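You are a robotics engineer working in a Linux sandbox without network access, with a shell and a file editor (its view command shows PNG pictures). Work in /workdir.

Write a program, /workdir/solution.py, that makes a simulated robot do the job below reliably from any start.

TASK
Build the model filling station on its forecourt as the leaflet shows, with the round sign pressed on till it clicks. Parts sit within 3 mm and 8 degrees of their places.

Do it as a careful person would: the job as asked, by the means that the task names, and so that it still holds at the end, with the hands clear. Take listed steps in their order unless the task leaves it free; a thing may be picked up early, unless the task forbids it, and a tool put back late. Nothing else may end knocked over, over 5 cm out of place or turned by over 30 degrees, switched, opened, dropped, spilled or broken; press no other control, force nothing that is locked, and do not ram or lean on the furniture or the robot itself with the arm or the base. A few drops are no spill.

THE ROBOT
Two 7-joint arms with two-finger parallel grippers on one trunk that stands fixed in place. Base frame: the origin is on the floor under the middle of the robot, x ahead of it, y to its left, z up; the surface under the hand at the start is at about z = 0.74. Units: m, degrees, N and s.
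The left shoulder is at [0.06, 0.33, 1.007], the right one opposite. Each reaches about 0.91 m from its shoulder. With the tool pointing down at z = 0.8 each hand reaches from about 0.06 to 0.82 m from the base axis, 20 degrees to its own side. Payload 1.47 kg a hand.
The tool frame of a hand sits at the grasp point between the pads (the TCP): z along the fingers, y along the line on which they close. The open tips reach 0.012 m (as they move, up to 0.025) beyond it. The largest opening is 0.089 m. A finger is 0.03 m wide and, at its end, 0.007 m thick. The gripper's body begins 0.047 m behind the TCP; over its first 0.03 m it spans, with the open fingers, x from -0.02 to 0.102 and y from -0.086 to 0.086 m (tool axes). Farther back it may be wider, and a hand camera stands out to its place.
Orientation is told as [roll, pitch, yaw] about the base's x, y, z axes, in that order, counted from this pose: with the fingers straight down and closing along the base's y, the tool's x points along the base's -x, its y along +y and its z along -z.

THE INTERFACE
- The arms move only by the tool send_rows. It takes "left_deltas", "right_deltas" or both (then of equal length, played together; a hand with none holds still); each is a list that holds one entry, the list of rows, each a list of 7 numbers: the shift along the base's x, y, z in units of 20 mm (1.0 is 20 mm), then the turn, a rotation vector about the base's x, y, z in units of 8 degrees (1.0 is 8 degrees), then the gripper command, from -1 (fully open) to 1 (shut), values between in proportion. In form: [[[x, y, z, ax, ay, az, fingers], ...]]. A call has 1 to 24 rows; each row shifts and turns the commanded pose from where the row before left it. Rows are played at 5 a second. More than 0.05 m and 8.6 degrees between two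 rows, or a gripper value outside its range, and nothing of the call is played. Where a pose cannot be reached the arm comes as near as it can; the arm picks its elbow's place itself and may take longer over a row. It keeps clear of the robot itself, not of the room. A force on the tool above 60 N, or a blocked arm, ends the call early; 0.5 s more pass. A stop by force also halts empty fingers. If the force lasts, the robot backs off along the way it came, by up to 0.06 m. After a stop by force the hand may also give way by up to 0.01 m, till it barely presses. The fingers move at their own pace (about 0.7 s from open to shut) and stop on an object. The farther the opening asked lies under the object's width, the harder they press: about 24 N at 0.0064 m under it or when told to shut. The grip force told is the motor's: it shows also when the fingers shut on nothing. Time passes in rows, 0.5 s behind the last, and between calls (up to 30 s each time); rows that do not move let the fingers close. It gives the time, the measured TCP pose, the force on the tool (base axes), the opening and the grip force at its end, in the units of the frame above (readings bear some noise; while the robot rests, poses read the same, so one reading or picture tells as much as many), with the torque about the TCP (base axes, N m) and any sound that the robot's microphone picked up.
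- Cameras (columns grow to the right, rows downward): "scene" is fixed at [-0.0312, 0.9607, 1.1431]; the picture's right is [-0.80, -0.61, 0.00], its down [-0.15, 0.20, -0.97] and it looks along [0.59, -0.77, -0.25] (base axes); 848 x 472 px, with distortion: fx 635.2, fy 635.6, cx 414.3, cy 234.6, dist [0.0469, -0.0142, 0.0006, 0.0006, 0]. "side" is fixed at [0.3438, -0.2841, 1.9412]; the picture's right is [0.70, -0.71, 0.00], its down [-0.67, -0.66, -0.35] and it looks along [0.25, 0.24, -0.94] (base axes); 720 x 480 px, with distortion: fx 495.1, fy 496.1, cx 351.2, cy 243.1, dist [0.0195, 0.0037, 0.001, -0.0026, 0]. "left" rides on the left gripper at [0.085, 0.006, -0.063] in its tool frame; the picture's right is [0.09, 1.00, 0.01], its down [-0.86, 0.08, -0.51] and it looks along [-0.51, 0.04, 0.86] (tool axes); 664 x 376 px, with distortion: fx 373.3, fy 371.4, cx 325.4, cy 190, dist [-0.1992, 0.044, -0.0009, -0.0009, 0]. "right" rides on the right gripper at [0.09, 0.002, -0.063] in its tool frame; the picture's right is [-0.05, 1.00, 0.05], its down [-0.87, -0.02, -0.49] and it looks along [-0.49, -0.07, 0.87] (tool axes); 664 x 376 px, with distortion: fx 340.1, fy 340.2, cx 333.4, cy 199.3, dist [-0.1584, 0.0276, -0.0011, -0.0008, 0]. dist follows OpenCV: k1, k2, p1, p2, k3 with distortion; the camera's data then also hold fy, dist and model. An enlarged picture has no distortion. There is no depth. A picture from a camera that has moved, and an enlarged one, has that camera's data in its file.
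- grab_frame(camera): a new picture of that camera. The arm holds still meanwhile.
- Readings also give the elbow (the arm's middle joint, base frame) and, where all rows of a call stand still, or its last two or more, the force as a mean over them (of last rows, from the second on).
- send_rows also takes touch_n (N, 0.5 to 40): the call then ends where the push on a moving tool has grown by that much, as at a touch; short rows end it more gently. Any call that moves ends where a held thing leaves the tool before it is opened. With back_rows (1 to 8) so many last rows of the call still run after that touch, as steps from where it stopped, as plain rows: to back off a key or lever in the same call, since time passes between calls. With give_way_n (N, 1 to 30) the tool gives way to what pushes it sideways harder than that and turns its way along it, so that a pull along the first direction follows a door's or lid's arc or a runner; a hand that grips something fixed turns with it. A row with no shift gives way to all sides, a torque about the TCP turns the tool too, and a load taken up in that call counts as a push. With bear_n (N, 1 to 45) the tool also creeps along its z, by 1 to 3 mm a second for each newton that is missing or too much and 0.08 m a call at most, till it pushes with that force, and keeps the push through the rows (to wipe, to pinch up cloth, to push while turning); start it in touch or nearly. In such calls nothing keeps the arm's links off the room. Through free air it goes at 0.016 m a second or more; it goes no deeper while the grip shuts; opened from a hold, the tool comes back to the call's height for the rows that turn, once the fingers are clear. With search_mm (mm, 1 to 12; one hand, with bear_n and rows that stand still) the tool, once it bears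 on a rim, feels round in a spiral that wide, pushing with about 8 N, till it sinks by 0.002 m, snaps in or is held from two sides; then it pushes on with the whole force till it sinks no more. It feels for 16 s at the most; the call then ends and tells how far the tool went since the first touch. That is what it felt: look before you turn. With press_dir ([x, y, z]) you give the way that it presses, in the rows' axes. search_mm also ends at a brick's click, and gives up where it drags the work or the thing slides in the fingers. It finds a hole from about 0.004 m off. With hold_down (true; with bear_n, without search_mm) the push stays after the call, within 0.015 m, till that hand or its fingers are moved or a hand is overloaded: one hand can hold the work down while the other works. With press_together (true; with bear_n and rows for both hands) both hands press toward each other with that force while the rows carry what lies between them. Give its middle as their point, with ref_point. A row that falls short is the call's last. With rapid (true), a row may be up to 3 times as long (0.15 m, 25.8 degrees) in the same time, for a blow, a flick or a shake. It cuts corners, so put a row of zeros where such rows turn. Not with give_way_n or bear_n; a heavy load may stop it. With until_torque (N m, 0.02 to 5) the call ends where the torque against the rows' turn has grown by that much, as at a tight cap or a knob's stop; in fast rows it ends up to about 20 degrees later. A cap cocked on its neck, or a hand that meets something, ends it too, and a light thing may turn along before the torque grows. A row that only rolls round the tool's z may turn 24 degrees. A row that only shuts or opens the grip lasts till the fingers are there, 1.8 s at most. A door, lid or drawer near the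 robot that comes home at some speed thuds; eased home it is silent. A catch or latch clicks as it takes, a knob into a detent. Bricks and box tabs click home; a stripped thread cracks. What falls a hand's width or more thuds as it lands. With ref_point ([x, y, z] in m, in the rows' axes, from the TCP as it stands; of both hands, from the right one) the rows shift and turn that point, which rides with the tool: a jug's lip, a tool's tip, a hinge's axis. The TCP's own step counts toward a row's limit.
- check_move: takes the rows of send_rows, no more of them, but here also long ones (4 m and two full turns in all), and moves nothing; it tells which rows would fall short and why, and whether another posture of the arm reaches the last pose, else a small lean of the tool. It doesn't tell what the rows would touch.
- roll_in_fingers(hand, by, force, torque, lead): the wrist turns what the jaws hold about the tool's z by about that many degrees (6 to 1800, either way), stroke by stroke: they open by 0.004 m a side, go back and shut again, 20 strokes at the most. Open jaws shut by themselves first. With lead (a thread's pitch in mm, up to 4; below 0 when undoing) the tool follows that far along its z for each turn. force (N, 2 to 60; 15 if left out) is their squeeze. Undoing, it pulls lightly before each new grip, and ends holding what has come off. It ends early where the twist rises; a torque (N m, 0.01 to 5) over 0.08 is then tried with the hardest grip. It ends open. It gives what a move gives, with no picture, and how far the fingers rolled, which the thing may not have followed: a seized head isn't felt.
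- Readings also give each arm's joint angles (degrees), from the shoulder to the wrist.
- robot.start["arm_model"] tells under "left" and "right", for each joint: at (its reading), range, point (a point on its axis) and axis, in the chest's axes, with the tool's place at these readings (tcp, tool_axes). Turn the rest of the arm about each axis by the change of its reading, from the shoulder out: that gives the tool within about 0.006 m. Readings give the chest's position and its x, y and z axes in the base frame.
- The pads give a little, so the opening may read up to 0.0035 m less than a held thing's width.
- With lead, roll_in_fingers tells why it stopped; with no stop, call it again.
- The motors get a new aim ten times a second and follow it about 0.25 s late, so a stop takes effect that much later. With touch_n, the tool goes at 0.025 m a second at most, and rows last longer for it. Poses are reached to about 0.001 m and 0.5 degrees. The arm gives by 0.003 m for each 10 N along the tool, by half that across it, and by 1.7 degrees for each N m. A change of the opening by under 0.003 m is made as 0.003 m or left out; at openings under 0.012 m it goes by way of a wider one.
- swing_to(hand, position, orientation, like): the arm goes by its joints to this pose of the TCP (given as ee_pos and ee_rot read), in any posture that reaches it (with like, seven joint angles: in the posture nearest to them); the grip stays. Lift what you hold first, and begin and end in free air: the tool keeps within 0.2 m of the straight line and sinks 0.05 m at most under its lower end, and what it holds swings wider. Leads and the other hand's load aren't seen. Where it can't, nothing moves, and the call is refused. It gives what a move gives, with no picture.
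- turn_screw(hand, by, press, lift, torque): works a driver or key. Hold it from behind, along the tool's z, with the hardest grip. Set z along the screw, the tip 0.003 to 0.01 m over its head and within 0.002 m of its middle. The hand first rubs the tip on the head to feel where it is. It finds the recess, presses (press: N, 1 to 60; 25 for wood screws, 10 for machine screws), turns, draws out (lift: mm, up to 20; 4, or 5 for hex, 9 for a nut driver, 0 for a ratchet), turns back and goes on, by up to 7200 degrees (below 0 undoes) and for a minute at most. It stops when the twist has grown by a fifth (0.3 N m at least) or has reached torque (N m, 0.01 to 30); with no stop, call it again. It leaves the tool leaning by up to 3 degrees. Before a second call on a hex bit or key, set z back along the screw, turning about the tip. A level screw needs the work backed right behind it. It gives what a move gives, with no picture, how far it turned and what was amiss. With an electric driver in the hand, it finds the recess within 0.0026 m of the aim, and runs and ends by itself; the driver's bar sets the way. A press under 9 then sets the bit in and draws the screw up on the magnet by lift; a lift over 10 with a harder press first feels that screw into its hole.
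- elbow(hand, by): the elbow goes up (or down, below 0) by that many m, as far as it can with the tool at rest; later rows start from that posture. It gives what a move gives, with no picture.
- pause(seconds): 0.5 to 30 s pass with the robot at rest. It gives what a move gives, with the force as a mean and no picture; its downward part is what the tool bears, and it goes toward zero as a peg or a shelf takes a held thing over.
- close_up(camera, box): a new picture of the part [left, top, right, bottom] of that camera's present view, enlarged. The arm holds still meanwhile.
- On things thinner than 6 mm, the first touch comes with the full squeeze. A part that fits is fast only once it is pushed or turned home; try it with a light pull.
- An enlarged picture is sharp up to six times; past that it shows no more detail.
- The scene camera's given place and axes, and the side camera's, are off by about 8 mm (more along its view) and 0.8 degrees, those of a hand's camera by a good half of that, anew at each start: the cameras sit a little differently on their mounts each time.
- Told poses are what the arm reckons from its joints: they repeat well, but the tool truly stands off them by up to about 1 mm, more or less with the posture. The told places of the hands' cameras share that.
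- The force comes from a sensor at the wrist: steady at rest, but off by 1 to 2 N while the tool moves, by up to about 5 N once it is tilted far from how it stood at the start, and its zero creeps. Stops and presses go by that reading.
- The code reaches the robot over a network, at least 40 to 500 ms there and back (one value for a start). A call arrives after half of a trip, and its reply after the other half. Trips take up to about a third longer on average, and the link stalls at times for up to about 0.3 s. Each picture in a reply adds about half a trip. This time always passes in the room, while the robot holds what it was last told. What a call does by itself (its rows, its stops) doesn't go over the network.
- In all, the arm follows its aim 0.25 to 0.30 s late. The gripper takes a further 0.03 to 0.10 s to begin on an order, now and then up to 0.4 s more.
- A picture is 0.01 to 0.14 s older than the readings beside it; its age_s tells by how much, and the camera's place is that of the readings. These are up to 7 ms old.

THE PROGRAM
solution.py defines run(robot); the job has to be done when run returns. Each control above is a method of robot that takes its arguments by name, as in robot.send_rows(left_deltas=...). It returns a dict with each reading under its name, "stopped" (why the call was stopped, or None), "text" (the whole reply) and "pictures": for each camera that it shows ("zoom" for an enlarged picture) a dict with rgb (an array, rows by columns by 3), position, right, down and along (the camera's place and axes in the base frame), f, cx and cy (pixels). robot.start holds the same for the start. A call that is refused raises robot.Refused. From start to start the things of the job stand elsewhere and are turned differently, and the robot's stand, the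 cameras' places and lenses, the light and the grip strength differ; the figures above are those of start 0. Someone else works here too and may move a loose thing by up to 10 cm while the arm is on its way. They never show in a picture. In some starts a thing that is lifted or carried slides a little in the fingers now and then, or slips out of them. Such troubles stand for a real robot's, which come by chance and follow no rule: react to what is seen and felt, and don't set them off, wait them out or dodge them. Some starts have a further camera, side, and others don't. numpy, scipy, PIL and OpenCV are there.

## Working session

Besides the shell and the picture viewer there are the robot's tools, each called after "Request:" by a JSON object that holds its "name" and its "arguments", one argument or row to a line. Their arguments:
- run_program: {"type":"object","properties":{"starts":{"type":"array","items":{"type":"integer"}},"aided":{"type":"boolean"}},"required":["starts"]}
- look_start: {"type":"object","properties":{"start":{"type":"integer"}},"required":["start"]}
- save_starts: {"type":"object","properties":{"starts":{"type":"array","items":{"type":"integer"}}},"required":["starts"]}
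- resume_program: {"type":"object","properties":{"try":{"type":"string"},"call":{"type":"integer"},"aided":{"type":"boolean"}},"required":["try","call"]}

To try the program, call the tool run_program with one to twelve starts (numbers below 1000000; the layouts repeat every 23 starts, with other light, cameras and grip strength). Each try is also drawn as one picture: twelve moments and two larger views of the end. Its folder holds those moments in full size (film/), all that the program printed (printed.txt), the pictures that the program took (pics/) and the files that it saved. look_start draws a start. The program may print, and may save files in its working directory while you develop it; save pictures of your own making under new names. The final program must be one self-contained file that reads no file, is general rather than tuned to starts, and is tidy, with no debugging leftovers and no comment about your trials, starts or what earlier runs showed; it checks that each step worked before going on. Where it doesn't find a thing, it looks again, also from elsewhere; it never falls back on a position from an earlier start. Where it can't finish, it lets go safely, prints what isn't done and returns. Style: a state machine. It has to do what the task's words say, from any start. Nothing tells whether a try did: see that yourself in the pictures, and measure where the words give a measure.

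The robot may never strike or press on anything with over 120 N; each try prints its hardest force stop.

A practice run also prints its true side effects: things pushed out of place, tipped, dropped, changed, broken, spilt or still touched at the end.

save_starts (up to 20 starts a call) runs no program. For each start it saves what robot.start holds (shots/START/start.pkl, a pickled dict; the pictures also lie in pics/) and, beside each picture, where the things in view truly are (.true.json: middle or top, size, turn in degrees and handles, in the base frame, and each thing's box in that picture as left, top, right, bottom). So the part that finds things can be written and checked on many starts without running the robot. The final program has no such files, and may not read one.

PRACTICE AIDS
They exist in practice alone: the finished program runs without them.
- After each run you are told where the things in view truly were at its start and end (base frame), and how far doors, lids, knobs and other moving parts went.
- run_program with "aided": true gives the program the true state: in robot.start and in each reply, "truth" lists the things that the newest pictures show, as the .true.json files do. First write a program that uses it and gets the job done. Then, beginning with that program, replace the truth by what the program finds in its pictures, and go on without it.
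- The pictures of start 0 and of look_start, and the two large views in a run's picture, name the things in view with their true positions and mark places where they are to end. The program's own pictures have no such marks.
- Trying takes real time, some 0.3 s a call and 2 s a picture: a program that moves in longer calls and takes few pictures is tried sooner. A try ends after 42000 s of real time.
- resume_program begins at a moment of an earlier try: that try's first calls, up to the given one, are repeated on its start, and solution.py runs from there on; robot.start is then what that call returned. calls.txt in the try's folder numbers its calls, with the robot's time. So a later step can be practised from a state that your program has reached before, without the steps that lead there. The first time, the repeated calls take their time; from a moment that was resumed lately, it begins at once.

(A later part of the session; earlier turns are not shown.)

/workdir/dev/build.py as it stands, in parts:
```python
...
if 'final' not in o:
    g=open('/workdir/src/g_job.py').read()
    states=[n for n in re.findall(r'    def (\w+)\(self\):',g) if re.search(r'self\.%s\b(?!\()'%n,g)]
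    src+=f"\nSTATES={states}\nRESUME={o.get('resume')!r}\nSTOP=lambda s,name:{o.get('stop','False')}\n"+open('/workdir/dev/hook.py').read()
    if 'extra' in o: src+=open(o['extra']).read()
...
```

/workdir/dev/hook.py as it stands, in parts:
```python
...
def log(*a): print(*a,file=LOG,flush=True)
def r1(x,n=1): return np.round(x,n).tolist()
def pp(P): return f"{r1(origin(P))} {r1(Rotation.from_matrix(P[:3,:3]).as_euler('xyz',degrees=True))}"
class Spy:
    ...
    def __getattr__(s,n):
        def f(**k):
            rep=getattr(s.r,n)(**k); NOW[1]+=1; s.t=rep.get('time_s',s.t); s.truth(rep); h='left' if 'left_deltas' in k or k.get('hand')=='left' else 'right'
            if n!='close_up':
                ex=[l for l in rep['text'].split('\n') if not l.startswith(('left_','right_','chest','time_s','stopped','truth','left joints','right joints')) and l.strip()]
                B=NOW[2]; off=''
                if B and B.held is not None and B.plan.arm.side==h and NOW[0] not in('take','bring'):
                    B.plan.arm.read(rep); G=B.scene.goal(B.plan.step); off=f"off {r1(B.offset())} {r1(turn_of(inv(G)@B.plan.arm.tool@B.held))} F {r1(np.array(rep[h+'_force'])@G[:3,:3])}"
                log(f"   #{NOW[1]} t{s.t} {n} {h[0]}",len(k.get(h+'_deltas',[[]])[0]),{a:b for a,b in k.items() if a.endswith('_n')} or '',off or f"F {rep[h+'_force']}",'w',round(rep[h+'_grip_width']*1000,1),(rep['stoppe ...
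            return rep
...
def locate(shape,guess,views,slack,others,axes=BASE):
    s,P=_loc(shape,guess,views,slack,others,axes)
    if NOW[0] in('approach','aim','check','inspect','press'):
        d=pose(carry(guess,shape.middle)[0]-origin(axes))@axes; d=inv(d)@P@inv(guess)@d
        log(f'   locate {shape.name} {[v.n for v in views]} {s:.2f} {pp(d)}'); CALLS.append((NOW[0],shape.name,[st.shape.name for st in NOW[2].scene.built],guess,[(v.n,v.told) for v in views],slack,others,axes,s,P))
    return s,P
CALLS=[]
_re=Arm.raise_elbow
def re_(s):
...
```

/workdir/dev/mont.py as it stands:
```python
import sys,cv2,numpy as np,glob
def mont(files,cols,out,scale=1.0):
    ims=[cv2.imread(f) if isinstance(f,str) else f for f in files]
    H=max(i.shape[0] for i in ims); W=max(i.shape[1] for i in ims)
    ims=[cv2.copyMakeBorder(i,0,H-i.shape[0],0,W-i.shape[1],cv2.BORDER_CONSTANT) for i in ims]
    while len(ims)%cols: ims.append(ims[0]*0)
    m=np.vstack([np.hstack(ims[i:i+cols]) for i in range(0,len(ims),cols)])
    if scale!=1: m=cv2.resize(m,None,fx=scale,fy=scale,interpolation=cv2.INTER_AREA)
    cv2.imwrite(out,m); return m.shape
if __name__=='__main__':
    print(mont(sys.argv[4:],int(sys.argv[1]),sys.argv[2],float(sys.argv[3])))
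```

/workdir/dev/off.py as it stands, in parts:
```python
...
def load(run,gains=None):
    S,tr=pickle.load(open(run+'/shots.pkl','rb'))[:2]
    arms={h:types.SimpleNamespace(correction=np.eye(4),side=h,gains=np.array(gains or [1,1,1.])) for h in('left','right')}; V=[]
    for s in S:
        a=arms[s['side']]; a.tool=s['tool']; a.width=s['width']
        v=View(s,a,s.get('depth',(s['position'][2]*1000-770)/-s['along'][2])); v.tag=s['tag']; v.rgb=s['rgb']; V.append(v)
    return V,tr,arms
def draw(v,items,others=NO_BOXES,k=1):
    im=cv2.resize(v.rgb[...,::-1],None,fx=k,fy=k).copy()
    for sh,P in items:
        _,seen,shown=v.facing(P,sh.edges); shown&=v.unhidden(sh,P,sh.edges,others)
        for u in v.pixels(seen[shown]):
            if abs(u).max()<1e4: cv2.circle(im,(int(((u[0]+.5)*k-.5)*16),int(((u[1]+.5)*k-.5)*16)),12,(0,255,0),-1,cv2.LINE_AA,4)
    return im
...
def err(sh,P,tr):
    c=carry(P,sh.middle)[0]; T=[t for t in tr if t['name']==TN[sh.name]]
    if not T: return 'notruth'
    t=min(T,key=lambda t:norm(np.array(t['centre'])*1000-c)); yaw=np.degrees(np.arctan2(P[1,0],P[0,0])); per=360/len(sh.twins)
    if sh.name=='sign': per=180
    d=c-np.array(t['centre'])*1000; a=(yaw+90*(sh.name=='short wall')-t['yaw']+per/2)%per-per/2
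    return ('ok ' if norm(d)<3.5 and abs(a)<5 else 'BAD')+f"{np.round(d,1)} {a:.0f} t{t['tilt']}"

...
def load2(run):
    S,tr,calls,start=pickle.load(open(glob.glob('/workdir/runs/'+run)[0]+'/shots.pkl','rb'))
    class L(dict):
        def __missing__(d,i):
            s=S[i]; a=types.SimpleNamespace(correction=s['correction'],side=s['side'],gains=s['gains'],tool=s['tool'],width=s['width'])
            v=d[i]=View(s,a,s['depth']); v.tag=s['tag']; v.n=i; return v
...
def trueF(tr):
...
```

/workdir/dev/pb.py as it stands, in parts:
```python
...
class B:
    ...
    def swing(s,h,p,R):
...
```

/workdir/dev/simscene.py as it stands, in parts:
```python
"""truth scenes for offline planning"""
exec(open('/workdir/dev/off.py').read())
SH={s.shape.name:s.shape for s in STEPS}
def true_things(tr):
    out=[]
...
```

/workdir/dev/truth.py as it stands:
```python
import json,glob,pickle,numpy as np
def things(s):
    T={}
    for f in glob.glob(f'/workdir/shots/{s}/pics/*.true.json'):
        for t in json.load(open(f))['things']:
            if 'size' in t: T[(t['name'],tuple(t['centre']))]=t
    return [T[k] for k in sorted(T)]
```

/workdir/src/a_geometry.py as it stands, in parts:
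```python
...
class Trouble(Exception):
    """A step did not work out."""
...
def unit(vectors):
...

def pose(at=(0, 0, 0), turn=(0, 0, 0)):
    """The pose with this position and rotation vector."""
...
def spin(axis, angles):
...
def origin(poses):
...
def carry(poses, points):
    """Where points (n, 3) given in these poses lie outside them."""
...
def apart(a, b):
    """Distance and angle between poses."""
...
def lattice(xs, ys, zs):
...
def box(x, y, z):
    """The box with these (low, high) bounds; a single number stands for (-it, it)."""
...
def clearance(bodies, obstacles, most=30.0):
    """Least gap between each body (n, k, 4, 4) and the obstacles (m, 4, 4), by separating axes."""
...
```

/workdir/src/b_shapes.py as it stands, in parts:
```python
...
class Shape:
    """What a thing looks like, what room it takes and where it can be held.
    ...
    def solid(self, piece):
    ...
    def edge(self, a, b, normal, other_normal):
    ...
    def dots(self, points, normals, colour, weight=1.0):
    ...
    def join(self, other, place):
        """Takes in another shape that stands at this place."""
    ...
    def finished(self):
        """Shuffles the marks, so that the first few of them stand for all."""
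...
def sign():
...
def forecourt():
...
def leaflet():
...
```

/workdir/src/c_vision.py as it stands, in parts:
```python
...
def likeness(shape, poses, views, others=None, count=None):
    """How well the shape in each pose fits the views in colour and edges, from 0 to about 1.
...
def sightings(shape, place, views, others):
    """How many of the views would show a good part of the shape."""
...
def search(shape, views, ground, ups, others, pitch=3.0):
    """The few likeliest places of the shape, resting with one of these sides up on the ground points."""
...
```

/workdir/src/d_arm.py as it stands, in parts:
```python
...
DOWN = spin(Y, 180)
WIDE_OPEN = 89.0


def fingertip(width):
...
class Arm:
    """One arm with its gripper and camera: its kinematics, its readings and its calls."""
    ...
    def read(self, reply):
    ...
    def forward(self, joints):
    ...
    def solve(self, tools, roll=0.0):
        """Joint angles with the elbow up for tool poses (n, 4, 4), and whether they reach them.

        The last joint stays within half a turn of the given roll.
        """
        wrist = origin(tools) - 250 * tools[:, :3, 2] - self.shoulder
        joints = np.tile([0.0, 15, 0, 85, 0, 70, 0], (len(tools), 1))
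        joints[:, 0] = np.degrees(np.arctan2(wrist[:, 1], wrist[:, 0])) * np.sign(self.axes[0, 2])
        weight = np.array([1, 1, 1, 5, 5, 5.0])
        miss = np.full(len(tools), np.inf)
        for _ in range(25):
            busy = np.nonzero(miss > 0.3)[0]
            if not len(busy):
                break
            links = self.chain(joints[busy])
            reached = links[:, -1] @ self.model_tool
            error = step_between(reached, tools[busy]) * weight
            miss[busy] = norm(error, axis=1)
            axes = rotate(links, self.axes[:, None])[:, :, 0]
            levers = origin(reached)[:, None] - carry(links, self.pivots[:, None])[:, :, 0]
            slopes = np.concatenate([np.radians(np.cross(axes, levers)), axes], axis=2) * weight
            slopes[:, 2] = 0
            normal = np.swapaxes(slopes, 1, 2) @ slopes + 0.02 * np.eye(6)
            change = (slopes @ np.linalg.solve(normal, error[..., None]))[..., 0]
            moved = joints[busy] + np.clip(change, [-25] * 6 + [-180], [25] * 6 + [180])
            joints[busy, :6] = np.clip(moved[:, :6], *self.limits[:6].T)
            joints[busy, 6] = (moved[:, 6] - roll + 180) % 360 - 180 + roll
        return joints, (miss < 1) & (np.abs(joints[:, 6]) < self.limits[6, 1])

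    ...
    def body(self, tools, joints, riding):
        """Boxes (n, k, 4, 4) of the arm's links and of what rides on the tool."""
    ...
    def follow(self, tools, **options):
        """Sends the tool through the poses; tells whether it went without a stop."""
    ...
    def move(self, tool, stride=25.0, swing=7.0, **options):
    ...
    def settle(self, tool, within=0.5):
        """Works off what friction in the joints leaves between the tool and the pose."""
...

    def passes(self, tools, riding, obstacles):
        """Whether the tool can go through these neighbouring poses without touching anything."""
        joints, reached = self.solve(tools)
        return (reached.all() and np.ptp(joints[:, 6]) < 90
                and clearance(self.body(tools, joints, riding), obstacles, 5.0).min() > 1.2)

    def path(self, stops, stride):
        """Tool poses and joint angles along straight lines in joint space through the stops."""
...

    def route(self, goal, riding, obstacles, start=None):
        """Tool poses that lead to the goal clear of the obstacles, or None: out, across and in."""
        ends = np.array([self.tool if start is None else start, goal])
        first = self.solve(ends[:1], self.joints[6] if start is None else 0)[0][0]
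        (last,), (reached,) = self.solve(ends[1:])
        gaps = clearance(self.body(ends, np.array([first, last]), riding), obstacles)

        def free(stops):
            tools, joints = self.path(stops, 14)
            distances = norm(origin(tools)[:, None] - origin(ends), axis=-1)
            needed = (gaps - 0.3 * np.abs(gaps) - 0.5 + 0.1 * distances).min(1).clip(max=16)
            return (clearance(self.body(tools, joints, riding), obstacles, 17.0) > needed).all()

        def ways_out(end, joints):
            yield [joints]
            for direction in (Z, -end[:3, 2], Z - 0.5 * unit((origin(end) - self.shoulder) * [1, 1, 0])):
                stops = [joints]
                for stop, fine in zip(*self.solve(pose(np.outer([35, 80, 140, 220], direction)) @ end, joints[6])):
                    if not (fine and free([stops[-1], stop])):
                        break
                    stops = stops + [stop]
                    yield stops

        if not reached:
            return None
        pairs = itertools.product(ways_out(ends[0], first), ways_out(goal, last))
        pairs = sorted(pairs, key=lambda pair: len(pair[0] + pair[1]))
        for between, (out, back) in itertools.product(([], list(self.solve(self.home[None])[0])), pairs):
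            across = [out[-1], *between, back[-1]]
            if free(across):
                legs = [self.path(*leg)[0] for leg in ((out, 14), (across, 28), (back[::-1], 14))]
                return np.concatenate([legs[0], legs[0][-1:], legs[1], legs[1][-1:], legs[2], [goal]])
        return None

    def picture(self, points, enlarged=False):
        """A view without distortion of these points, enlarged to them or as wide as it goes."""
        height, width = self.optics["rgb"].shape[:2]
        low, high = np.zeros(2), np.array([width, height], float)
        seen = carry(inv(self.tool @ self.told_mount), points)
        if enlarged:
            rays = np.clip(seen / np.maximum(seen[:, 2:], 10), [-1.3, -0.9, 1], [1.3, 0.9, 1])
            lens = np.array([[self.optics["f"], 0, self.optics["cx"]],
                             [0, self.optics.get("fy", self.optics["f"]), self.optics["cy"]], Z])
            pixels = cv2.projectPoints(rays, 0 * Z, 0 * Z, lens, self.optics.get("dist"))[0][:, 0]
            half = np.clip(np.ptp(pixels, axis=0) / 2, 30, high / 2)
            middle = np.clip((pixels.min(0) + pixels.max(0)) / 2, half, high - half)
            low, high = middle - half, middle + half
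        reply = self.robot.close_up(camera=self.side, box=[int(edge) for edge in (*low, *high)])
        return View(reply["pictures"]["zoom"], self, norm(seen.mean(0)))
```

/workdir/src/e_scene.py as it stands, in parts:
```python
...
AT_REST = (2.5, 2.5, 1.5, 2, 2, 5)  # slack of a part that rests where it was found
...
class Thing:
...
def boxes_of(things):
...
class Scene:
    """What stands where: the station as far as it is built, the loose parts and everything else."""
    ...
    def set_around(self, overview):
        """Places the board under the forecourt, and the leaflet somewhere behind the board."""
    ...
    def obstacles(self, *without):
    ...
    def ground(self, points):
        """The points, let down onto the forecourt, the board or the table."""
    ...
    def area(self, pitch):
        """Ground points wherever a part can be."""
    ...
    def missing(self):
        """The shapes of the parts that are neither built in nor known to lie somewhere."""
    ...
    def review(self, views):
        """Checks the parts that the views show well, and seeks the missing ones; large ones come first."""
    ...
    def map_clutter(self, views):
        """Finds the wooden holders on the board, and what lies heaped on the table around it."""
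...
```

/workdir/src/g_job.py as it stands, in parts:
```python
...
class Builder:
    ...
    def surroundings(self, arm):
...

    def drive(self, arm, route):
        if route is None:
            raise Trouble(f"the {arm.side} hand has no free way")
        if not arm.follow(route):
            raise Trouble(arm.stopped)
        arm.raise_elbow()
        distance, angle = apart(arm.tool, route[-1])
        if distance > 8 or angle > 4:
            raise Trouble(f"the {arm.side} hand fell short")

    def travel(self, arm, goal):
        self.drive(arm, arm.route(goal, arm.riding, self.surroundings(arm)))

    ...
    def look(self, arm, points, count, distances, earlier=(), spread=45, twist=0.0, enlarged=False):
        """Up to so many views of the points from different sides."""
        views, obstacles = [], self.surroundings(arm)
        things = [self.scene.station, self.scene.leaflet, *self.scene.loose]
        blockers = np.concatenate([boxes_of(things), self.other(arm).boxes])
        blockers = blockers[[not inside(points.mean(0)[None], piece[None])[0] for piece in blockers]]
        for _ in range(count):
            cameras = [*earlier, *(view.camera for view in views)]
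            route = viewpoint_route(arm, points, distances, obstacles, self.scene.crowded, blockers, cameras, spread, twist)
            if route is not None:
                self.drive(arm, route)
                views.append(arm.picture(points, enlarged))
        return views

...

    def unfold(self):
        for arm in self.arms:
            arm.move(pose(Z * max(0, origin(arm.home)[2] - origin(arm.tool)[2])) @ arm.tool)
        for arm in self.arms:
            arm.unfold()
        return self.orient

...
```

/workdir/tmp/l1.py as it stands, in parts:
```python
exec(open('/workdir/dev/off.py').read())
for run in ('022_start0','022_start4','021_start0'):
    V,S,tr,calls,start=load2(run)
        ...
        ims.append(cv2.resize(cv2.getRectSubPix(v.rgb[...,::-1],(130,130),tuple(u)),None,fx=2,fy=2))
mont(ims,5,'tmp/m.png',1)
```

```bash
cd /workdir; cat > dev/ev.py <<'E'
"""ev.py runs... : offline survey evaluation"""
exec(open('/workdir/dev/simscene.py').read())
def setup(run):
    V,S,tr,calls,start=load2(run)
    F=trueF(tr); sc=Scene.__new__(Scene); sc.station=Thing(forecourt(),F); sc.built=[]; sc.loose=[]
    L=open(glob.glob('/workdir/runs/'+run)[0]+'/log.txt').read(); import re
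    m=re.findall(r"cal \[.*'\] (\[.*?\]) (\[.*?\])",L)[-1]; sc.station.place=pose(eval(m[0]),eval(m[1]))
    sc.set_around([V[i] for i in range(4)])
    return sc,[V[i] for i,s in enumerate(S) if s['tag']=='survey'],tr,start
if __name__=='__main__':
  for run in sys.argv[1:]:
    sc,vs,tr,start=setup(run); t=time.time(); sc.review(vs); t1=time.time(); sc.map_clutter(vs)
    out=[]
    for th in sc.loose:
        e=err(th.shape,th.place,tr); s=likeness(th.shape,th.place[None],vs,sc.obstacles(th))[0]
        out.append(f"{th.shape.name[:7]} {s:.2f}"+('' if e.startswith('ok') else ' '+e))
    print(run,f'{t1-t:.0f}s',pp(inv(trueF(tr))@sc.station.place),'|'.join(out),'MISSING' if sc.missing() else '',[s.name for s in sc.missing()] or '',len(sc.clutter))
E
(python3 dev/ev.py 023_start1 023_start2 023_start3 023_start10 & python3 dev/ev.py 023_start18 023_start19 023_start21 022_start0; wait); grep -h "cal \[" runs/023*/log.txt | cut -c1-200; cut -c1-250 runs/023_start7/log.txt | tail -22
```

```text
023_start1 63s [-1.  -0.4 -1. ] [0.  0.  0.4] canopy 0.78|long wa 0.71|shop fr 0.60 BAD[ 0.1  1.  -0.1] -179 t0|roof 0.51|taxi 0.62|short w 0.75|short w 0.66|red pum 0.82|green p 0.53 BAD[ 1.   1.3 -1.4] -7 t0|sign 0.69|pole 0.41 BAD[-299.   200.2  -52.6] -47 t0 MISSING ['column', 'column'] 186
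023_start2 53s [-0.7 -0.8  0. ] [ 0.   0.  -0.4] canopy 0.89|long wa 0.82|shop fr 0.65|roof 0.98|taxi 0.44|column 0.55|column 0.55|short w 0.72|short w 0.62|red pum 0.51|green p 0.36|sign 0.69|pole 0.38 BAD[-200.1  457.2  -52.9] 79 t0   138
023_start3 54s [0.7 0.9 0.3] [0.  0.  0.1] canopy 0.91|long wa 0.75|shop fr 0.75|roof 0.84|taxi 0.51|column 0.55|column 0.52|short w 0.73|short w 0.66|red pum 0.77|green p 0.58|sign 0.68|pole 0.51 BAD[ 15.8 320.2 -52.5] 79 t0   153
023_start10 60s [ 1.  -0.  -1.3] [ 0.   0.  -0.5] canopy 0.96|shop fr 0.79|long wa 0.78|roof 0.93|taxi 0.57|column 0.55|column 0.54|short w 0.76|short w 0.64|red pum 0.78|green p 0.62|pole 0.47 BAD[-295.2  367.2  -52.5] 74 t0|sign 0.52   168
023_start18 55s [ 0.4  0.2 -1. ] [0.  0.  0.5] canopy 0.82|long wa 0.57|shop fr 0.57|roof 0.75|taxi 0.68|column 0.48|column 0.43|short w 0.70|short w 0.64|red pum 0.74|green p 0.56|sign 0.67|pole 0.43 BAD[ 193.5 -452.1  -52.5] 33 t0   101
023_start19 83s [ 0.8 -0.6  0.6] [0.  0.  0.6] canopy 0.75|shop fr 0.64|roof 0.81|taxi 0.71|column 0.56|red pum 0.70|green p 0.48|sign 0.52|pole 0.40 BAD[ 235.  -407.8  -49. ] 61 t0 MISSING ['short wall', 'short wall', 'long wall', 'column'] 126
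023_start21 43s [-0.  -0.5  0. ] [0.  0.  0.1] canopy 0.97|shop fr 0.77|long wa 0.70|roof 0.92|taxi 0.80|column 0.54|column 0.44|pole 0.32 BAD[13.4 82.1  1.6] 10 t0|short w 0.64|short w 0.55|red pum 0.76|green p 0.58|sign 0.82   102
022_start0 55s [-0.2  0.3 -0.3] [0.  0.  0.1] canopy 0.92|long wa 0.67|shop fr 0.66|roof 0.72|taxi 0.89|column 0.45|column 0.42|short w 0.69|short w 0.65|red pum 0.70|green p 0.55|sign 0.52|pole 0.39 BAD[-329.5  390.8  -53.4] 88 t0   112
   cal ['[-1.5, -0.4, -2.9] [-0.0, 0.5, 0.2]', '[1.9, -3.6, 8.8] [-0.3, -0.3, -0.2]'] [660.5, 30.9, 772.0] [0.0, 0.0, -81.6] leaflet [363.4, 192.0, -24.0] [0.0, 0.0, 0.3]
   cal ['[-4.8, 0.5, 3.2] [0.1, -0.1, -0.2]', '[8.1, -0.5, 2.8] [0.4, 0.0, 0.2]'] [614.0, -8.0, 770.7] [0.0, 0.0, -88.5] leaflet [333.2, 190.8, -24.0] [0.0, 0.0, 0.5]
   cal ['[-2.7, 0.9, 2.5] [0.3, 0.1, 0.0]', '[2.6, 2.1, -2.6] [0.0, -0.0, -0.2]'] [681.9, 8.4, 770.0] [0.0, 0.0, 81.5] leaflet [364.2, 192.9, -24.0] [0.0, 0.0, -0.9]
   cal ['[-3.5, -2.1, -0.7] [0.3, 0.7, -0.2]', '[-1.0, -3.8, -7.4] [0.4, -0.3, 0.3]'] [711.7, -22.3, 757.6] [0.0, 0.0, 83.6] leaflet [363.9, 192.9, -24.0] [0.0, 0.0, -1.3]
   cal ['[-5.1, -3.0, 5.3] [0.1, -0.2, 0.1]', '[1.7, 1.9, -3.1] [-0.1, -0.4, 0.8]'] [652.3, 3.8, 767.0] [0.0, 0.0, -98.4] leaflet [365.0, 192.0, -24.0] [0.0, 0.0, -0.3]
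   cal ['[0.1, 2.5, -1.1] [0.1, 0.6, -0.2]', '[-0.8, -0.3, -0.9] [-0.3, -0.1, 0.0]'] [633.5, 153.0, 769.0] [0.0, 0.0, -85.9] leaflet [-295.8, 186.6, -24.0] [0.0, 0.0, 1.3]
   cal ['[4.6, -1.9, 4.3] [0.1, 0.1, -0.2]', '[3.0, -3.6, -4.0] [0.1, 0.3, 0.5]'] [649.0, 88.4, 766.3] [0.0, 0.0, -84.9] leaflet [366.2, 192.4, -24.0] [0.0, 0.0, 0.5]
   picture 0 left
   #9 t22.1 send_rows l 21  F [-0.5, 0.4, 0.6] w 88.8  
   picture 1 left
   #11 t27.8 send_rows l 24  F [0.2, -0.1, -0.1] w 88.8  
   #12 t33.1 send_rows r 23  F [0.5, 0.9, -0.5] w 88.8  
   picture 2 right
   #14 t38.1 send_rows r 20  F [0.0, 1.1, -0.5] w 88.8  
   picture 3 right
== calibrate call 15 real 35
   #16 t45.4 send_rows r 17  F [0.5, 0.5, 0.1] w 88.8  
   picture 4 right
   #18 t49.6 send_rows r 16  F [0.2, 0.1, 0.2] w 88.8  
   #19 t53.5 send_rows r 16  F [0.7, -0.1, 0.7] w 88.8  
   #20 t55.2 elbow r 0  F [0.4, -1.1, 6.3] w 88.8  ['right hand out of reach, approached as far as the arm can: row 1']
   elbow (136, 67) (15, 9) [9.0, 0.6]
!! Trouble('the right hand fell short')
== recover call 20 real 48
== orient call 20 real 48
   #21 t59.0 send_rows r 15  F [0.3, 0.3, 0.3] w 88.8  
   #22 t62.4 send_rows r 14  F [0.4, -0.2, -0.1] w 88.8  
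!! Trouble('the right hand fell short')
== recover call 22 real 53
```

```bash
cd /workdir; tail -8 runs/023_start7/calls.txt | cut -c1-330; ls runs/023_start7/film; python3 - <<'E'
import pickle,numpy as np
S=pickle.load(open('/workdir/runs/023_start7/shots.pkl','rb'))[0]
for s in S: print(s['joints'],s['tool'][:3,3].round())
for n in (20,22):
    o=pickle.load(open(f'/workdir/runs/023_start7/st/{n}.pkl','rb'))[1]['arms'][1]; print(o['joints'],o['tool'][:3,3].round(),o['text'][-600:])
E
```

```text
15 38.2 s close_up
16 45.4 s send_rows
17 45.5 s close_up
18 49.6 s send_rows
19 53.5 s send_rows
20 55.2 s elbow
21 59.0 s send_rows
22 62.4 s send_rows
00_0s.png
01_6s.png
02_12s.png
03_17s.png
04_22s.png
05_28s.png
06_33s.png
07_38s.png
08_45s.png
09_53s.png
10_59s.png
11_62s.png
[  7.8  21.2  37.4  60.7 -42.4 117.6 119. ] [ 534.  180. 1183.]
[-15.  -12.9  35.9 107.8  -0.9  52.1  21.6] [ 560.  127. 1163.]
[ 16.   27.6  31.1  52.  -44.8 126.6 121.6] [ 527. -180. 1175.]
[ -8.7 -13.2  32.4 111.4 -13.7  48.8  35. ] [ 562. -133. 1154.]
[  2.6  46.   29.8  62.1 -27.9  76.6  64.3] [ 700. -129.  926.]
[  13.9   32.6    9.4   78.4    1.7   70.  -124.8] [632. -87. 932.] inger_force: 0.2
left_joint angles: [-22.4, -33.9, 1.2, 117.1, 1.1, 96.7, -21.4]
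left_elbow: [-0.0499, 0.283, 1.2789]
right_ee_pos: [0.6318, -0.0867, 0.9322]
right_ee_rot: [3.3, 5.9, -33.7]
right_force: [0.4, -1.1, 6.3]
right_ft_torque: [0.0, -0.04, -0.01]
right_grip_width: 0.0888
right_finger_force: 0.5
right_joint angles: [13.9, 32.6, 9.4, 78.4, 1.7, 70.0, -124.8]
right_elbow: [0.2539, -0.2729, 1.2261]
right hand out of reach, approached as far as the arm can: row 1
chest position: [-0.0005, -0.0003, 1.0071]
chest axes: [[1.0, -0.0001, 0.0007], [0.0001, 1.0, 0.0002], [-0.0007, -0.0002, 1.0]]
[-12.3 -35.5  -4.9 119.1  -2.   96.3 -16.9] [ 325. -424. 1144.] eft_joint angles: [-22.4, -34.0, 1.2, 117.2, 1.1, 96.7, -21.4]
left_elbow: [-0.051, 0.283, 1.279]
right_ee_pos: [0.3254, -0.4239, 1.1436]
right_ee_rot: [-0.8, 0.2, -179.6]
right_force: [0.4, -0.2, -0.1]
right_mean force: [0.02, 0.05, 0.06]
right_ft_torque: [0.03, 0.06, 0.01]
right_grip_width: 0.0888
right_finger_force: 0.0
right_joint angles: [-12.3, -35.5, -4.9, 119.1, -2.0, 96.3, -16.9]
right_elbow: [-0.0649, -0.307, 1.276]
right joints allow a turn about the tool's z of: [280.0, -250.0]
chest position: [-0.0001, 0.0001, 1.0071]
chest axes: [[1.0, 0.0, 0.0], [0.0, 1.0, 0.0], [0.0, 0.0, 1.0]]
```

View /workdir/runs/023_start7/film.png

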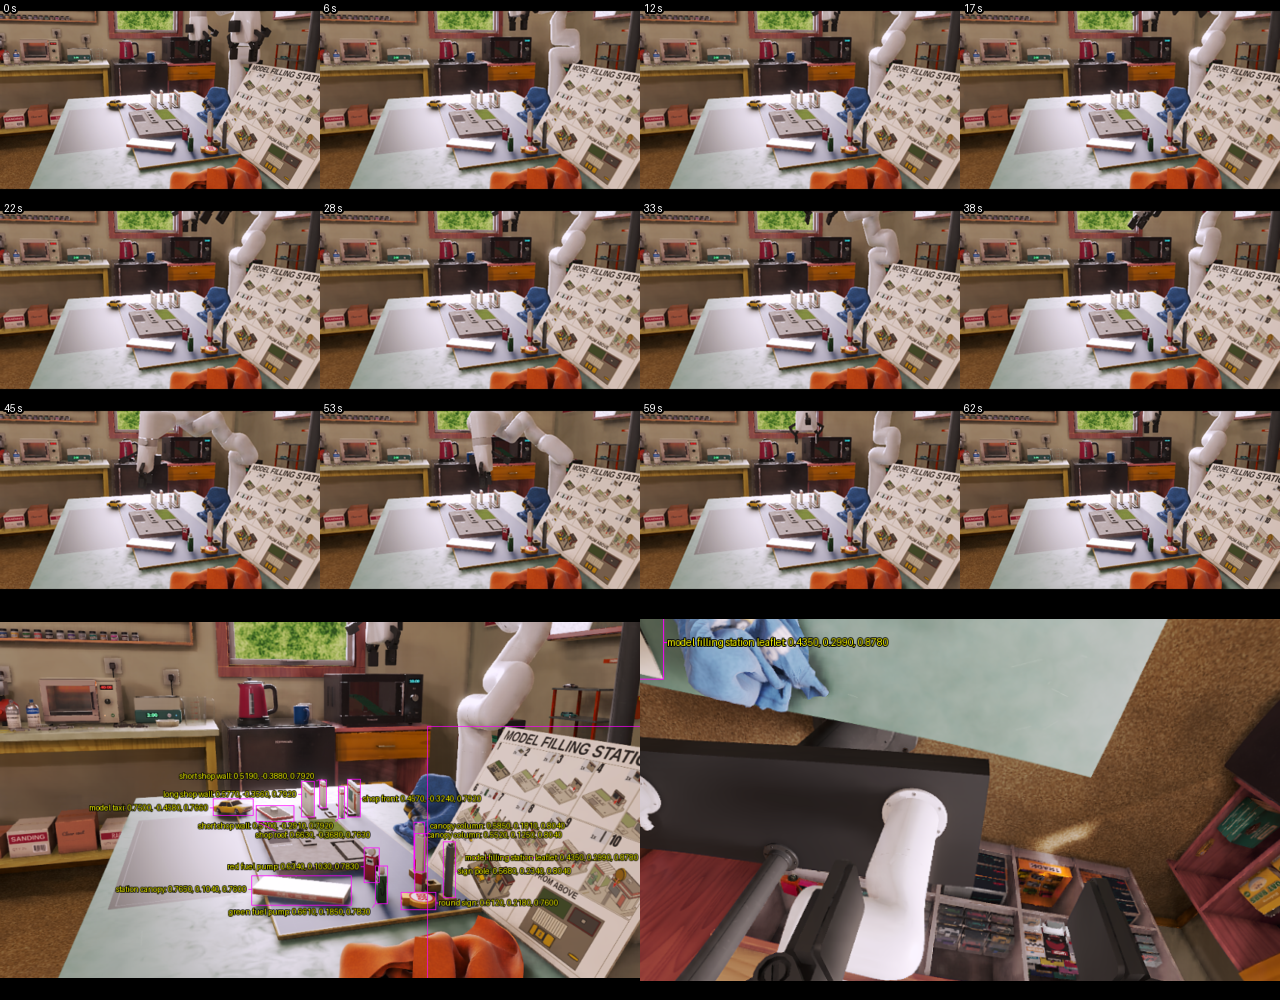

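```bash
cd /workdir; python3 - <<'E'
p='src/d_arm.py'; s=open(p).read()
a=s.index("    def unfold(self):"); b=s.index("    def passes(")
s=s[:a]+'''    def swing(self, goal):
        """Goes to these joint angles along a straight line in joint space, in short stages."""
        stages = int(np.abs((goal - self.joints) / [1, 1, 1, 1, 1, 1, 2]).max() / 55) + 1
        for joints in np.linspace(self.joints, goal, stages + 1)[1:]:
            tool = self.forward(joints[None])[0]
            attitude = Rotation.from_matrix((tool @ DOWN)[:3, :3]).as_euler("xyz", degrees=True)
            self.read(self.robot.swing_to(hand=self.side, position=(origin(tool) / 1000).tolist(),
                                          orientation=attitude.tolist(), like=joints.tolist()))
            if self.stopped:
                raise Trouble(self.stopped)

    def unfold(self):
        """Goes home, into the elbow-up posture that all plans assume."""
        goal = self.solve(self.home[None])[0][0]
        for _ in range(4):
            if np.abs(goal - self.joints).max() > 12:
                try:
                    self.swing(goal)
                except self.robot.Refused:
                    self.move(self.tool @ spin(Z, -np.clip(self.joints[6], -60, 60)))

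    def drive(self, route):
        if route is None:
            raise Trouble(f"the {self.side} hand has no free way")
        out, across, back = route
        if len(out) > 1 and not self.follow(out):
            raise Trouble(self.stopped)
        for joints in across:
            try:
                self.swing(joints)
            except self.robot.Refused:
                self.follow(self.path(np.array([self.joints, joints]), 28)[0])
        if len(back) > 1 and not self.follow(back):
            raise Trouble(self.stopped)
        self.settle(back[-1], 4)
        if max(apart(self.tool, back[-1])) > 5:
            raise Trouble(f"the {self.side} hand fell short")

'''+s[b:]
a=s.index("    def route(self"); b=s.index("    def picture(")
s=s[:a]+'''    def route(self, goal, riding, obstacles, start=None):
        """A way to the goal clear of the obstacles, or None: poses out, joint angles across, poses in."""
        ends = np.array([self.tool if start is None else start, goal])
        first = self.solve(ends[:1], self.joints[6] if start is None else 0)[0][0]
        (last,), (reached,) = self.solve(ends[1:])
        gaps = clearance(self.body(ends, np.array([first, last]), riding), obstacles)

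        def free(stops, easing):
            """Whether the way has room; with easing, it may be as tight as the ends are, near them."""
            tools, joints = self.path(stops, 14)
            distances = norm(origin(tools)[:, None] - origin(ends), axis=-1)
            needed = (gaps - 0.3 * np.abs(gaps) - 0.5 + 0.05 * distances).min(1).clip(max=ROOM) if easing else ROOM
            return (clearance(self.body(tools, joints, riding), obstacles, ROOM + 1) > needed).all()

        def ways_out(end, joints, gap):
            if gap > ROOM:
                yield [joints]
            for direction in (Z, -end[:3, 2], Z - 0.5 * unit((origin(end) - self.shoulder) * [1, 1, 0])):
                stops = [joints]
                for stop, fine in zip(*self.solve(pose(np.outer([35, 80, 140, 220], direction)) @ end, joints[6])):
                    if not (fine and free([stops[-1], stop], True)):
                        break
                    stops = stops + [stop]
                    if free([stop], False):
                        yield stops

        if not reached:
            return None
        pairs = itertools.product(ways_out(ends[0], first, gaps[0]), ways_out(goal, last, gaps[1]))
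        pairs = sorted(pairs, key=lambda pair: len(pair[0] + pair[1]))
        for between, (out, back) in itertools.product(([], list(self.solve(self.home[None])[0])), pairs):
            if free([out[-1], *between, back[-1]], False):
                return self.path(out, 14)[0], [*between, back[-1]], self.path(back[::-1], 14)[0]
        return None

'''+s[b:]
s=s.replace("WIDE_OPEN = 89.0\n","WIDE_OPEN = 89.0\nROOM = 16.0  # kept to everything while an arm swings\n")
s=s.replace("        return joints, (miss < 1) & (np.abs(joints[:, 6]) < self.limits[6, 1])","""        most_roll = np.where(joints[:, 5] > 105, 135, self.limits[6, 1])  # else the camera meets the forearm
        return joints, (miss < 1) & (np.abs(joints[:, 6]) < most_roll)""")
open(p,'w').write(s)
p='src/g_job.py'; s=open(p).read()
a=s.index("    def drive(self, arm, route):"); b=s.index("    def travel(")
s=s[:a]+s[b:]
s=s.replace("self.drive(arm, arm.route(goal, arm.riding, self.surroundings(arm)))","arm.drive(arm.route(goal, arm.riding, self.surroundings(arm)))").replace("self.drive(arm, route)","arm.drive(route)")
open(p,'w').write(s)
p='dev/hook.py'; s=open(p).read()
a=s.index("_re=Arm.raise_elbow"); b=s.index("_adopt=")
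s=s[:a]+s[b:]
s=s.replace("            rep=getattr(s.r,n)(**k); NOW[1]+=1;","""            try: rep=getattr(s.r,n)(**k)
            except s.Refused as e: log('   REFUSED',n,r1(k.get('like',0)),str(e)[:200]); raise
            NOW[1]+=1;""")
s=s.replace("""                log(f"   #{NOW[1]}""","""                if n=='swing_to': off=f"dj {np.abs(np.array(rep[h+'_joint angles'])-k['like']).max():.0f} dp {1000*norm(np.array(rep[h+'_ee_pos'])-k['position']):.1f}"
                log(f"   #{NOW[1]}""")
open(p,'w').write(s)
E
cat > tmp/d1.py <<'E'
sys_argv=None
import sys; runs=sys.argv[2:]; names=sys.argv[1].split(','); __name__='x'
exec(open('/workdir/dev/ev.py').read())
for run in runs:
    sc,vs,tr,start=setup(run); T=true_things(tr); ground=sc.area(3); ground=ground[ground[:,2]<origin(sc.table)[2]+12]
    for th in T:
        if th.shape.name not in names: continue
        oth=np.concatenate([sc.obstacles(),boxes_of([t for t in T if t is not th])])
        s,P=locate(th.shape,th.place,vs,AT_REST,oth)
        s2=locate(th.shape,th.place,vs,AT_REST,sc.obstacles())[0]
        c=search(th.shape,vs,ground,th.shape.ups[:1],sc.obstacles())
        d=[round(norm(carry(p,th.shape.middle)[0]-th.middle)) for p in c]
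        print(run,th.shape.name,f'{s:.2f} {s2:.2f} raw {likeness(th.shape,P[None],vs)[0]:.2f}',err(th.shape,P,tr),'cands',d,np.round(likeness(th.shape,np.array(c),vs),2) if c else '','sight',sightings(th.shape,P,vs,oth),np.round([likeness(th.shape,P[None],[v],oth)[0] for v in vs],1))
E
(python3 tmp/d1.py pole 023_start1 023_start2 023_start3 023_start10 023_start18 023_start19 023_start21 > tmp/o1 & python3 tmp/d1.py "column,short wall,long wall,shop front" 023_start1 023_start19 > tmp/o2; wait; cat tmp/o1 tmp/o2)
```

```text
023_start1 pole 0.43 0.43 raw 0.42 ok [-0.   1.3 -0.7] 1 t0 cands [20, 19, 31, 31, 33, 44] [0.16 0.13 0.12 0.11 0.1  0.08] sight 6 [0.  0.  0.  0.  0.4 0.  0.2 0.3 0.4 0.5 0.1 0.6]
023_start2 pole 0.38 0.39 raw 0.37 ok [-1.3  0.4 -0.7] 0 t0 cands [566, 566, 596, 581, 581, 596] [0.14 0.14 0.13 0.12 0.12 0.11] sight 5 [0.  0.  0.  0.  0.  0.  0.2 0.4 0.2 0.4 0.3 0. ]
023_start3 pole 0.49 0.49 raw 0.49 ok [ 0.4 -0.   0.5] -1 t0 cands [392, 62, 394, 408, 62, 17] [0.24 0.21 0.21 0.2  0.19 0.19] sight 4 [0.  0.  0.  0.  0.  0.  0.1 0.4 0.4 0.5 0.  0. ]
023_start10 pole 0.44 0.39 raw 0.45 BAD[-0.1 -1.4  4. ] 0 t0 cands [38, 37, 38, 41, 38, 96] [0.15 0.14 0.14 0.11 0.11 0.1 ] sight 5 [0.  0.  0.5 0.  0.  0.  0.1 0.3 0.3 0.5 0.2 0. ]
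023_start18 pole 0.43 0.41 raw 0.41 ok [-0.9 -0.3 -1.1] -1 t0 cands [145, 145, 145, 148, 126, 87] [0.17 0.16 0.16 0.15 0.14 0.11] sight 4 [0.4 0.4 0.4 0.2 0.  0.4 0.  0.  0.  0.  0.  0.3]
023_start19 pole 0.30 0.24 raw 0.23 ok [-0.4  0.5  0.3] -1 t0 cands [715, 715, 720, 703, 711, 720] [0.1  0.1  0.1  0.09 0.09 0.09] sight 4 [0.4 0.2 0.4 0.1 0.  0.  0.  0.  0.  0.  0.  0.1]
023_start21 pole 0.36 0.19 raw 0.22 BAD[-0.  -0.2  5.8] 2 t0 cands [84, 96, 92, 96, 83, 109] [0.16 0.15 0.14 0.14 0.13 0.13] sight 3 [0.  0.  0.  0.  0.1 0.  0.1 0.4 0.2 0.2 0.  0. ]
023_start1 short wall 0.65 0.58 raw 0.58 ok [-0.   1.4 -0.2] -0 t0 cands [3, 72, 94, 72, 68, 56] [0.44 0.46 0.37 0.36 0.33 0.31] sight 4 [0.7 0.6 0.5 0.  0.  0.5 0.  0.  0.  0.  0.  0. ]
023_start1 short wall 0.75 0.54 raw 0.54 ok [-0.1  0.9 -0.9] -0 t0 cands [74, 2, 23, 74, 82, 80] [0.44 0.46 0.37 0.36 0.33 0.31] sight 5 [0.6 0.7 0.7 0.  0.7 0.3 0.  0.  0.  0.  0.  0. ]
023_start1 long wall 0.72 0.72 raw 0.72 ok [ 0.9  0.5 -0.6] 0 t0 cands [2, 104, 15, 13, 32, 44] [0.55 0.3  0.23 0.24 0.19 0.17] sight 6 [0.6 0.6 0.6 0.5 0.7 0.7 0.  0.  0.  0.  0.  0. ]
023_start1 shop front 0.74 0.60 raw 0.59 ok [ 0.1  1.2 -0.1] 1 t0 cands [103, 103, 4, 4, 104, 45] [0.44 0.33 0.32 0.28 0.27 0.21] sight 4 [0.8 0.4 0.5 0.  0.  0.6 0.  0.  0.  0.  0.  0. ]
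023_start1 column 0.54 0.54 raw 0.54 ok [-0.2  1.1 -0.1] 0 t0 cands [135, 110, 123, 144, 110, 280] [0.09 0.08 0.07 0.08 0.07 0.07] sight 5 [0.  0.  0.  0.  0.4 0.  0.5 0.5 0.4 0.4 0.3 0.7]
023_start1 column 0.37 0.38 raw 0.38 ok [ 0.   1.6 -0.3] 0 t0 cands [112, 86, 100, 121, 87, 272] [0.09 0.08 0.07 0.08 0.07 0.07] sight 6 [0.  0.  0.  0.  0.2 0.  0.3 0.4 0.2 0.2 0.1 0.4]
023_start19 short wall 0.59 0.55 raw 0.58 ok [ 1.4 -0.2  0.8] -1 t0 cands [72, 92, 74, 80, 71, 183] [0.33 0.32 0.3  0.3  0.28 0.18] sight 4 [0.  0.  0.2 0.  0.  0.  0.6 0.5 0.5 0.  0.  0. ]
023_start19 short wall 0.65 0.61 raw 0.62 ok [-0.1 -0.2  0.4] 1 t0 cands [116, 73, 92, 82, 105, 219] [0.33 0.32 0.3  0.3  0.28 0.18] sight 4 [0.3 0.  0.3 0.  0.  0.  0.6 0.6 0.6 0.  0.  0. ]
023_start19 long wall 0.59 0.59 raw 0.59 ok [ 0.9 -0.4  0.5] 0 t0 cands [141, 140, 144, 149, 139, 140] [0.47 0.29 0.28 0.29 0.23 0.18] sight 4 [0.  0.  0.2 0.  0.  0.  0.7 0.6 0.7 0.  0.  0. ]
023_start19 shop front 0.64 0.64 raw 0.64 ok [ 1.5 -0.9  1. ] -0 t0 cands [1, 1, 11, 16, 31, 26] [0.6  0.36 0.36 0.34 0.27 0.28] sight 8 [0.4 0.  0.3 0.  0.  0.  0.4 0.5 0.8 0.5 0.5 0.7]
023_start19 column 0.46 0.37 raw 0.37 ok [-0.2 -0.3 -0.1] -2 t0 cands [45, 45, 635, 630, 655, 640] [0.31 0.18 0.1  0.09 0.1  0.09] sight 3 [0.3 0.5 0.3 0.3 0.  0.  0.  0.  0.  0.  0.  0.4]
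023_start19 column 0.55 0.55 raw 0.54 ok [0.2 0.5 0.6] -1 t0 cands [3, 3, 666, 663, 683, 671] [0.31 0.18 0.1  0.09 0.1  0.09] sight 6 [0.4 0.4 0.5 0.5 0.4 0.  0.  0.  0.  0.  0.  0.3]
```

```bash
cd /workdir; cat > tmp/l2.py <<'E'
exec(open('/workdir/dev/off.py').read())
def leaf(colour):
    shape, sheet = Shape("leaflet", period=360), Shape("sheet")
    sheet.dots(lattice(np.arange(-200,201,25),[0],np.arange(10,300,25)),-Y,colour,10)
    for x in (-210,210):
        for z in (0,100,200): sheet.edge(np.array([x,0,z]),np.array([x,0,z+100.]),-Y,np.sign(x)*X)
    for x in (-210,0): sheet.edge(np.array([x,0,0.]),np.array([x+210,0,0.]),-Y,-Y)
    sheet.solid(box(214, (0, 12), (0, 304)))
    shape.join(sheet, spin(X, -27))
    return shape.finished()
ims=[]
for run in ['023_start%d'%i for i in (1,2,3,10,18,19,21)]+['022_start0','022_start4']:
    V,S,tr,calls,start=load2(run); ov=[V[i] for i in range(4)]; F=trueF(tr); T=F@pose((0,30,-24))
    behind=pose(lattice(np.arange(-500,500,12),np.arange(130,260,12),[0])); places=(T@behind[:,None]@spin(Z,[-10,0,10])).reshape(-1,4,4)
    o=run
    for sh in (leaflet(),leaf('white'),leaf('bright')):
        s=likeness(sh,places,ov); x=origin(inv(F)@places)[:,0]; near=abs(x-365)<20; far=abs(x-365)>60
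        o+=f' | true {s[near].max():.2f} far {s[far].max():.2f}@{x[far][s[far].argmax()]:.0f} best {x[s.argmax()]:.0f}'
    print(o)
    if run in('023_start10','023_start21'): ims+=[draw(v,[(sh,F@pose((365,191,-24)))]) for v in ov]
mont(ims,4,'tmp/m.png',0.55)
E
python3 tmp/l2.py
```

```text
023_start1 | true 0.56 far 0.40@472 best 364 | true 0.63 far 0.39@448 best 364 | true 0.59 far 0.37@448 best 364
023_start2 | true 0.36 far 0.27@460 best 364 | true 0.42 far 0.27@460 best 364 | true 0.40 far 0.25@460 best 364
023_start3 | true 0.46 far 0.45@-308 best 364 | true 0.41 far 0.39@-296 best 352 | true 0.31 far 0.23@-296 best 352
023_start10 | true 0.41 far 0.33@448 best 364 | true 0.39 far 0.36@460 best 364 | true 0.38 far 0.36@460 best 364
023_start18 | true 0.78 far 0.44@460 best 364 | true 0.78 far 0.39@460 best 364 | true 0.74 far 0.37@460 best 364
023_start19 | true 0.69 far 0.43@268 best 364 | true 0.70 far 0.41@304 best 364 | true 0.68 far 0.37@460 best 364
023_start21 | true 0.47 far 0.47@-272 best -272 | true 0.45 far 0.37@-296 best 364 | true 0.32 far 0.15@-440 best 364
022_start0 | true 0.50 far 0.35@460 best 364 | true 0.54 far 0.29@460 best 364 | true 0.51 far 0.27@460 best 364
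022_start4 | true 0.71 far 0.48@460 best 364 | true 0.67 far 0.37@460 best 364 | true 0.57 far 0.31@460 best 364
```

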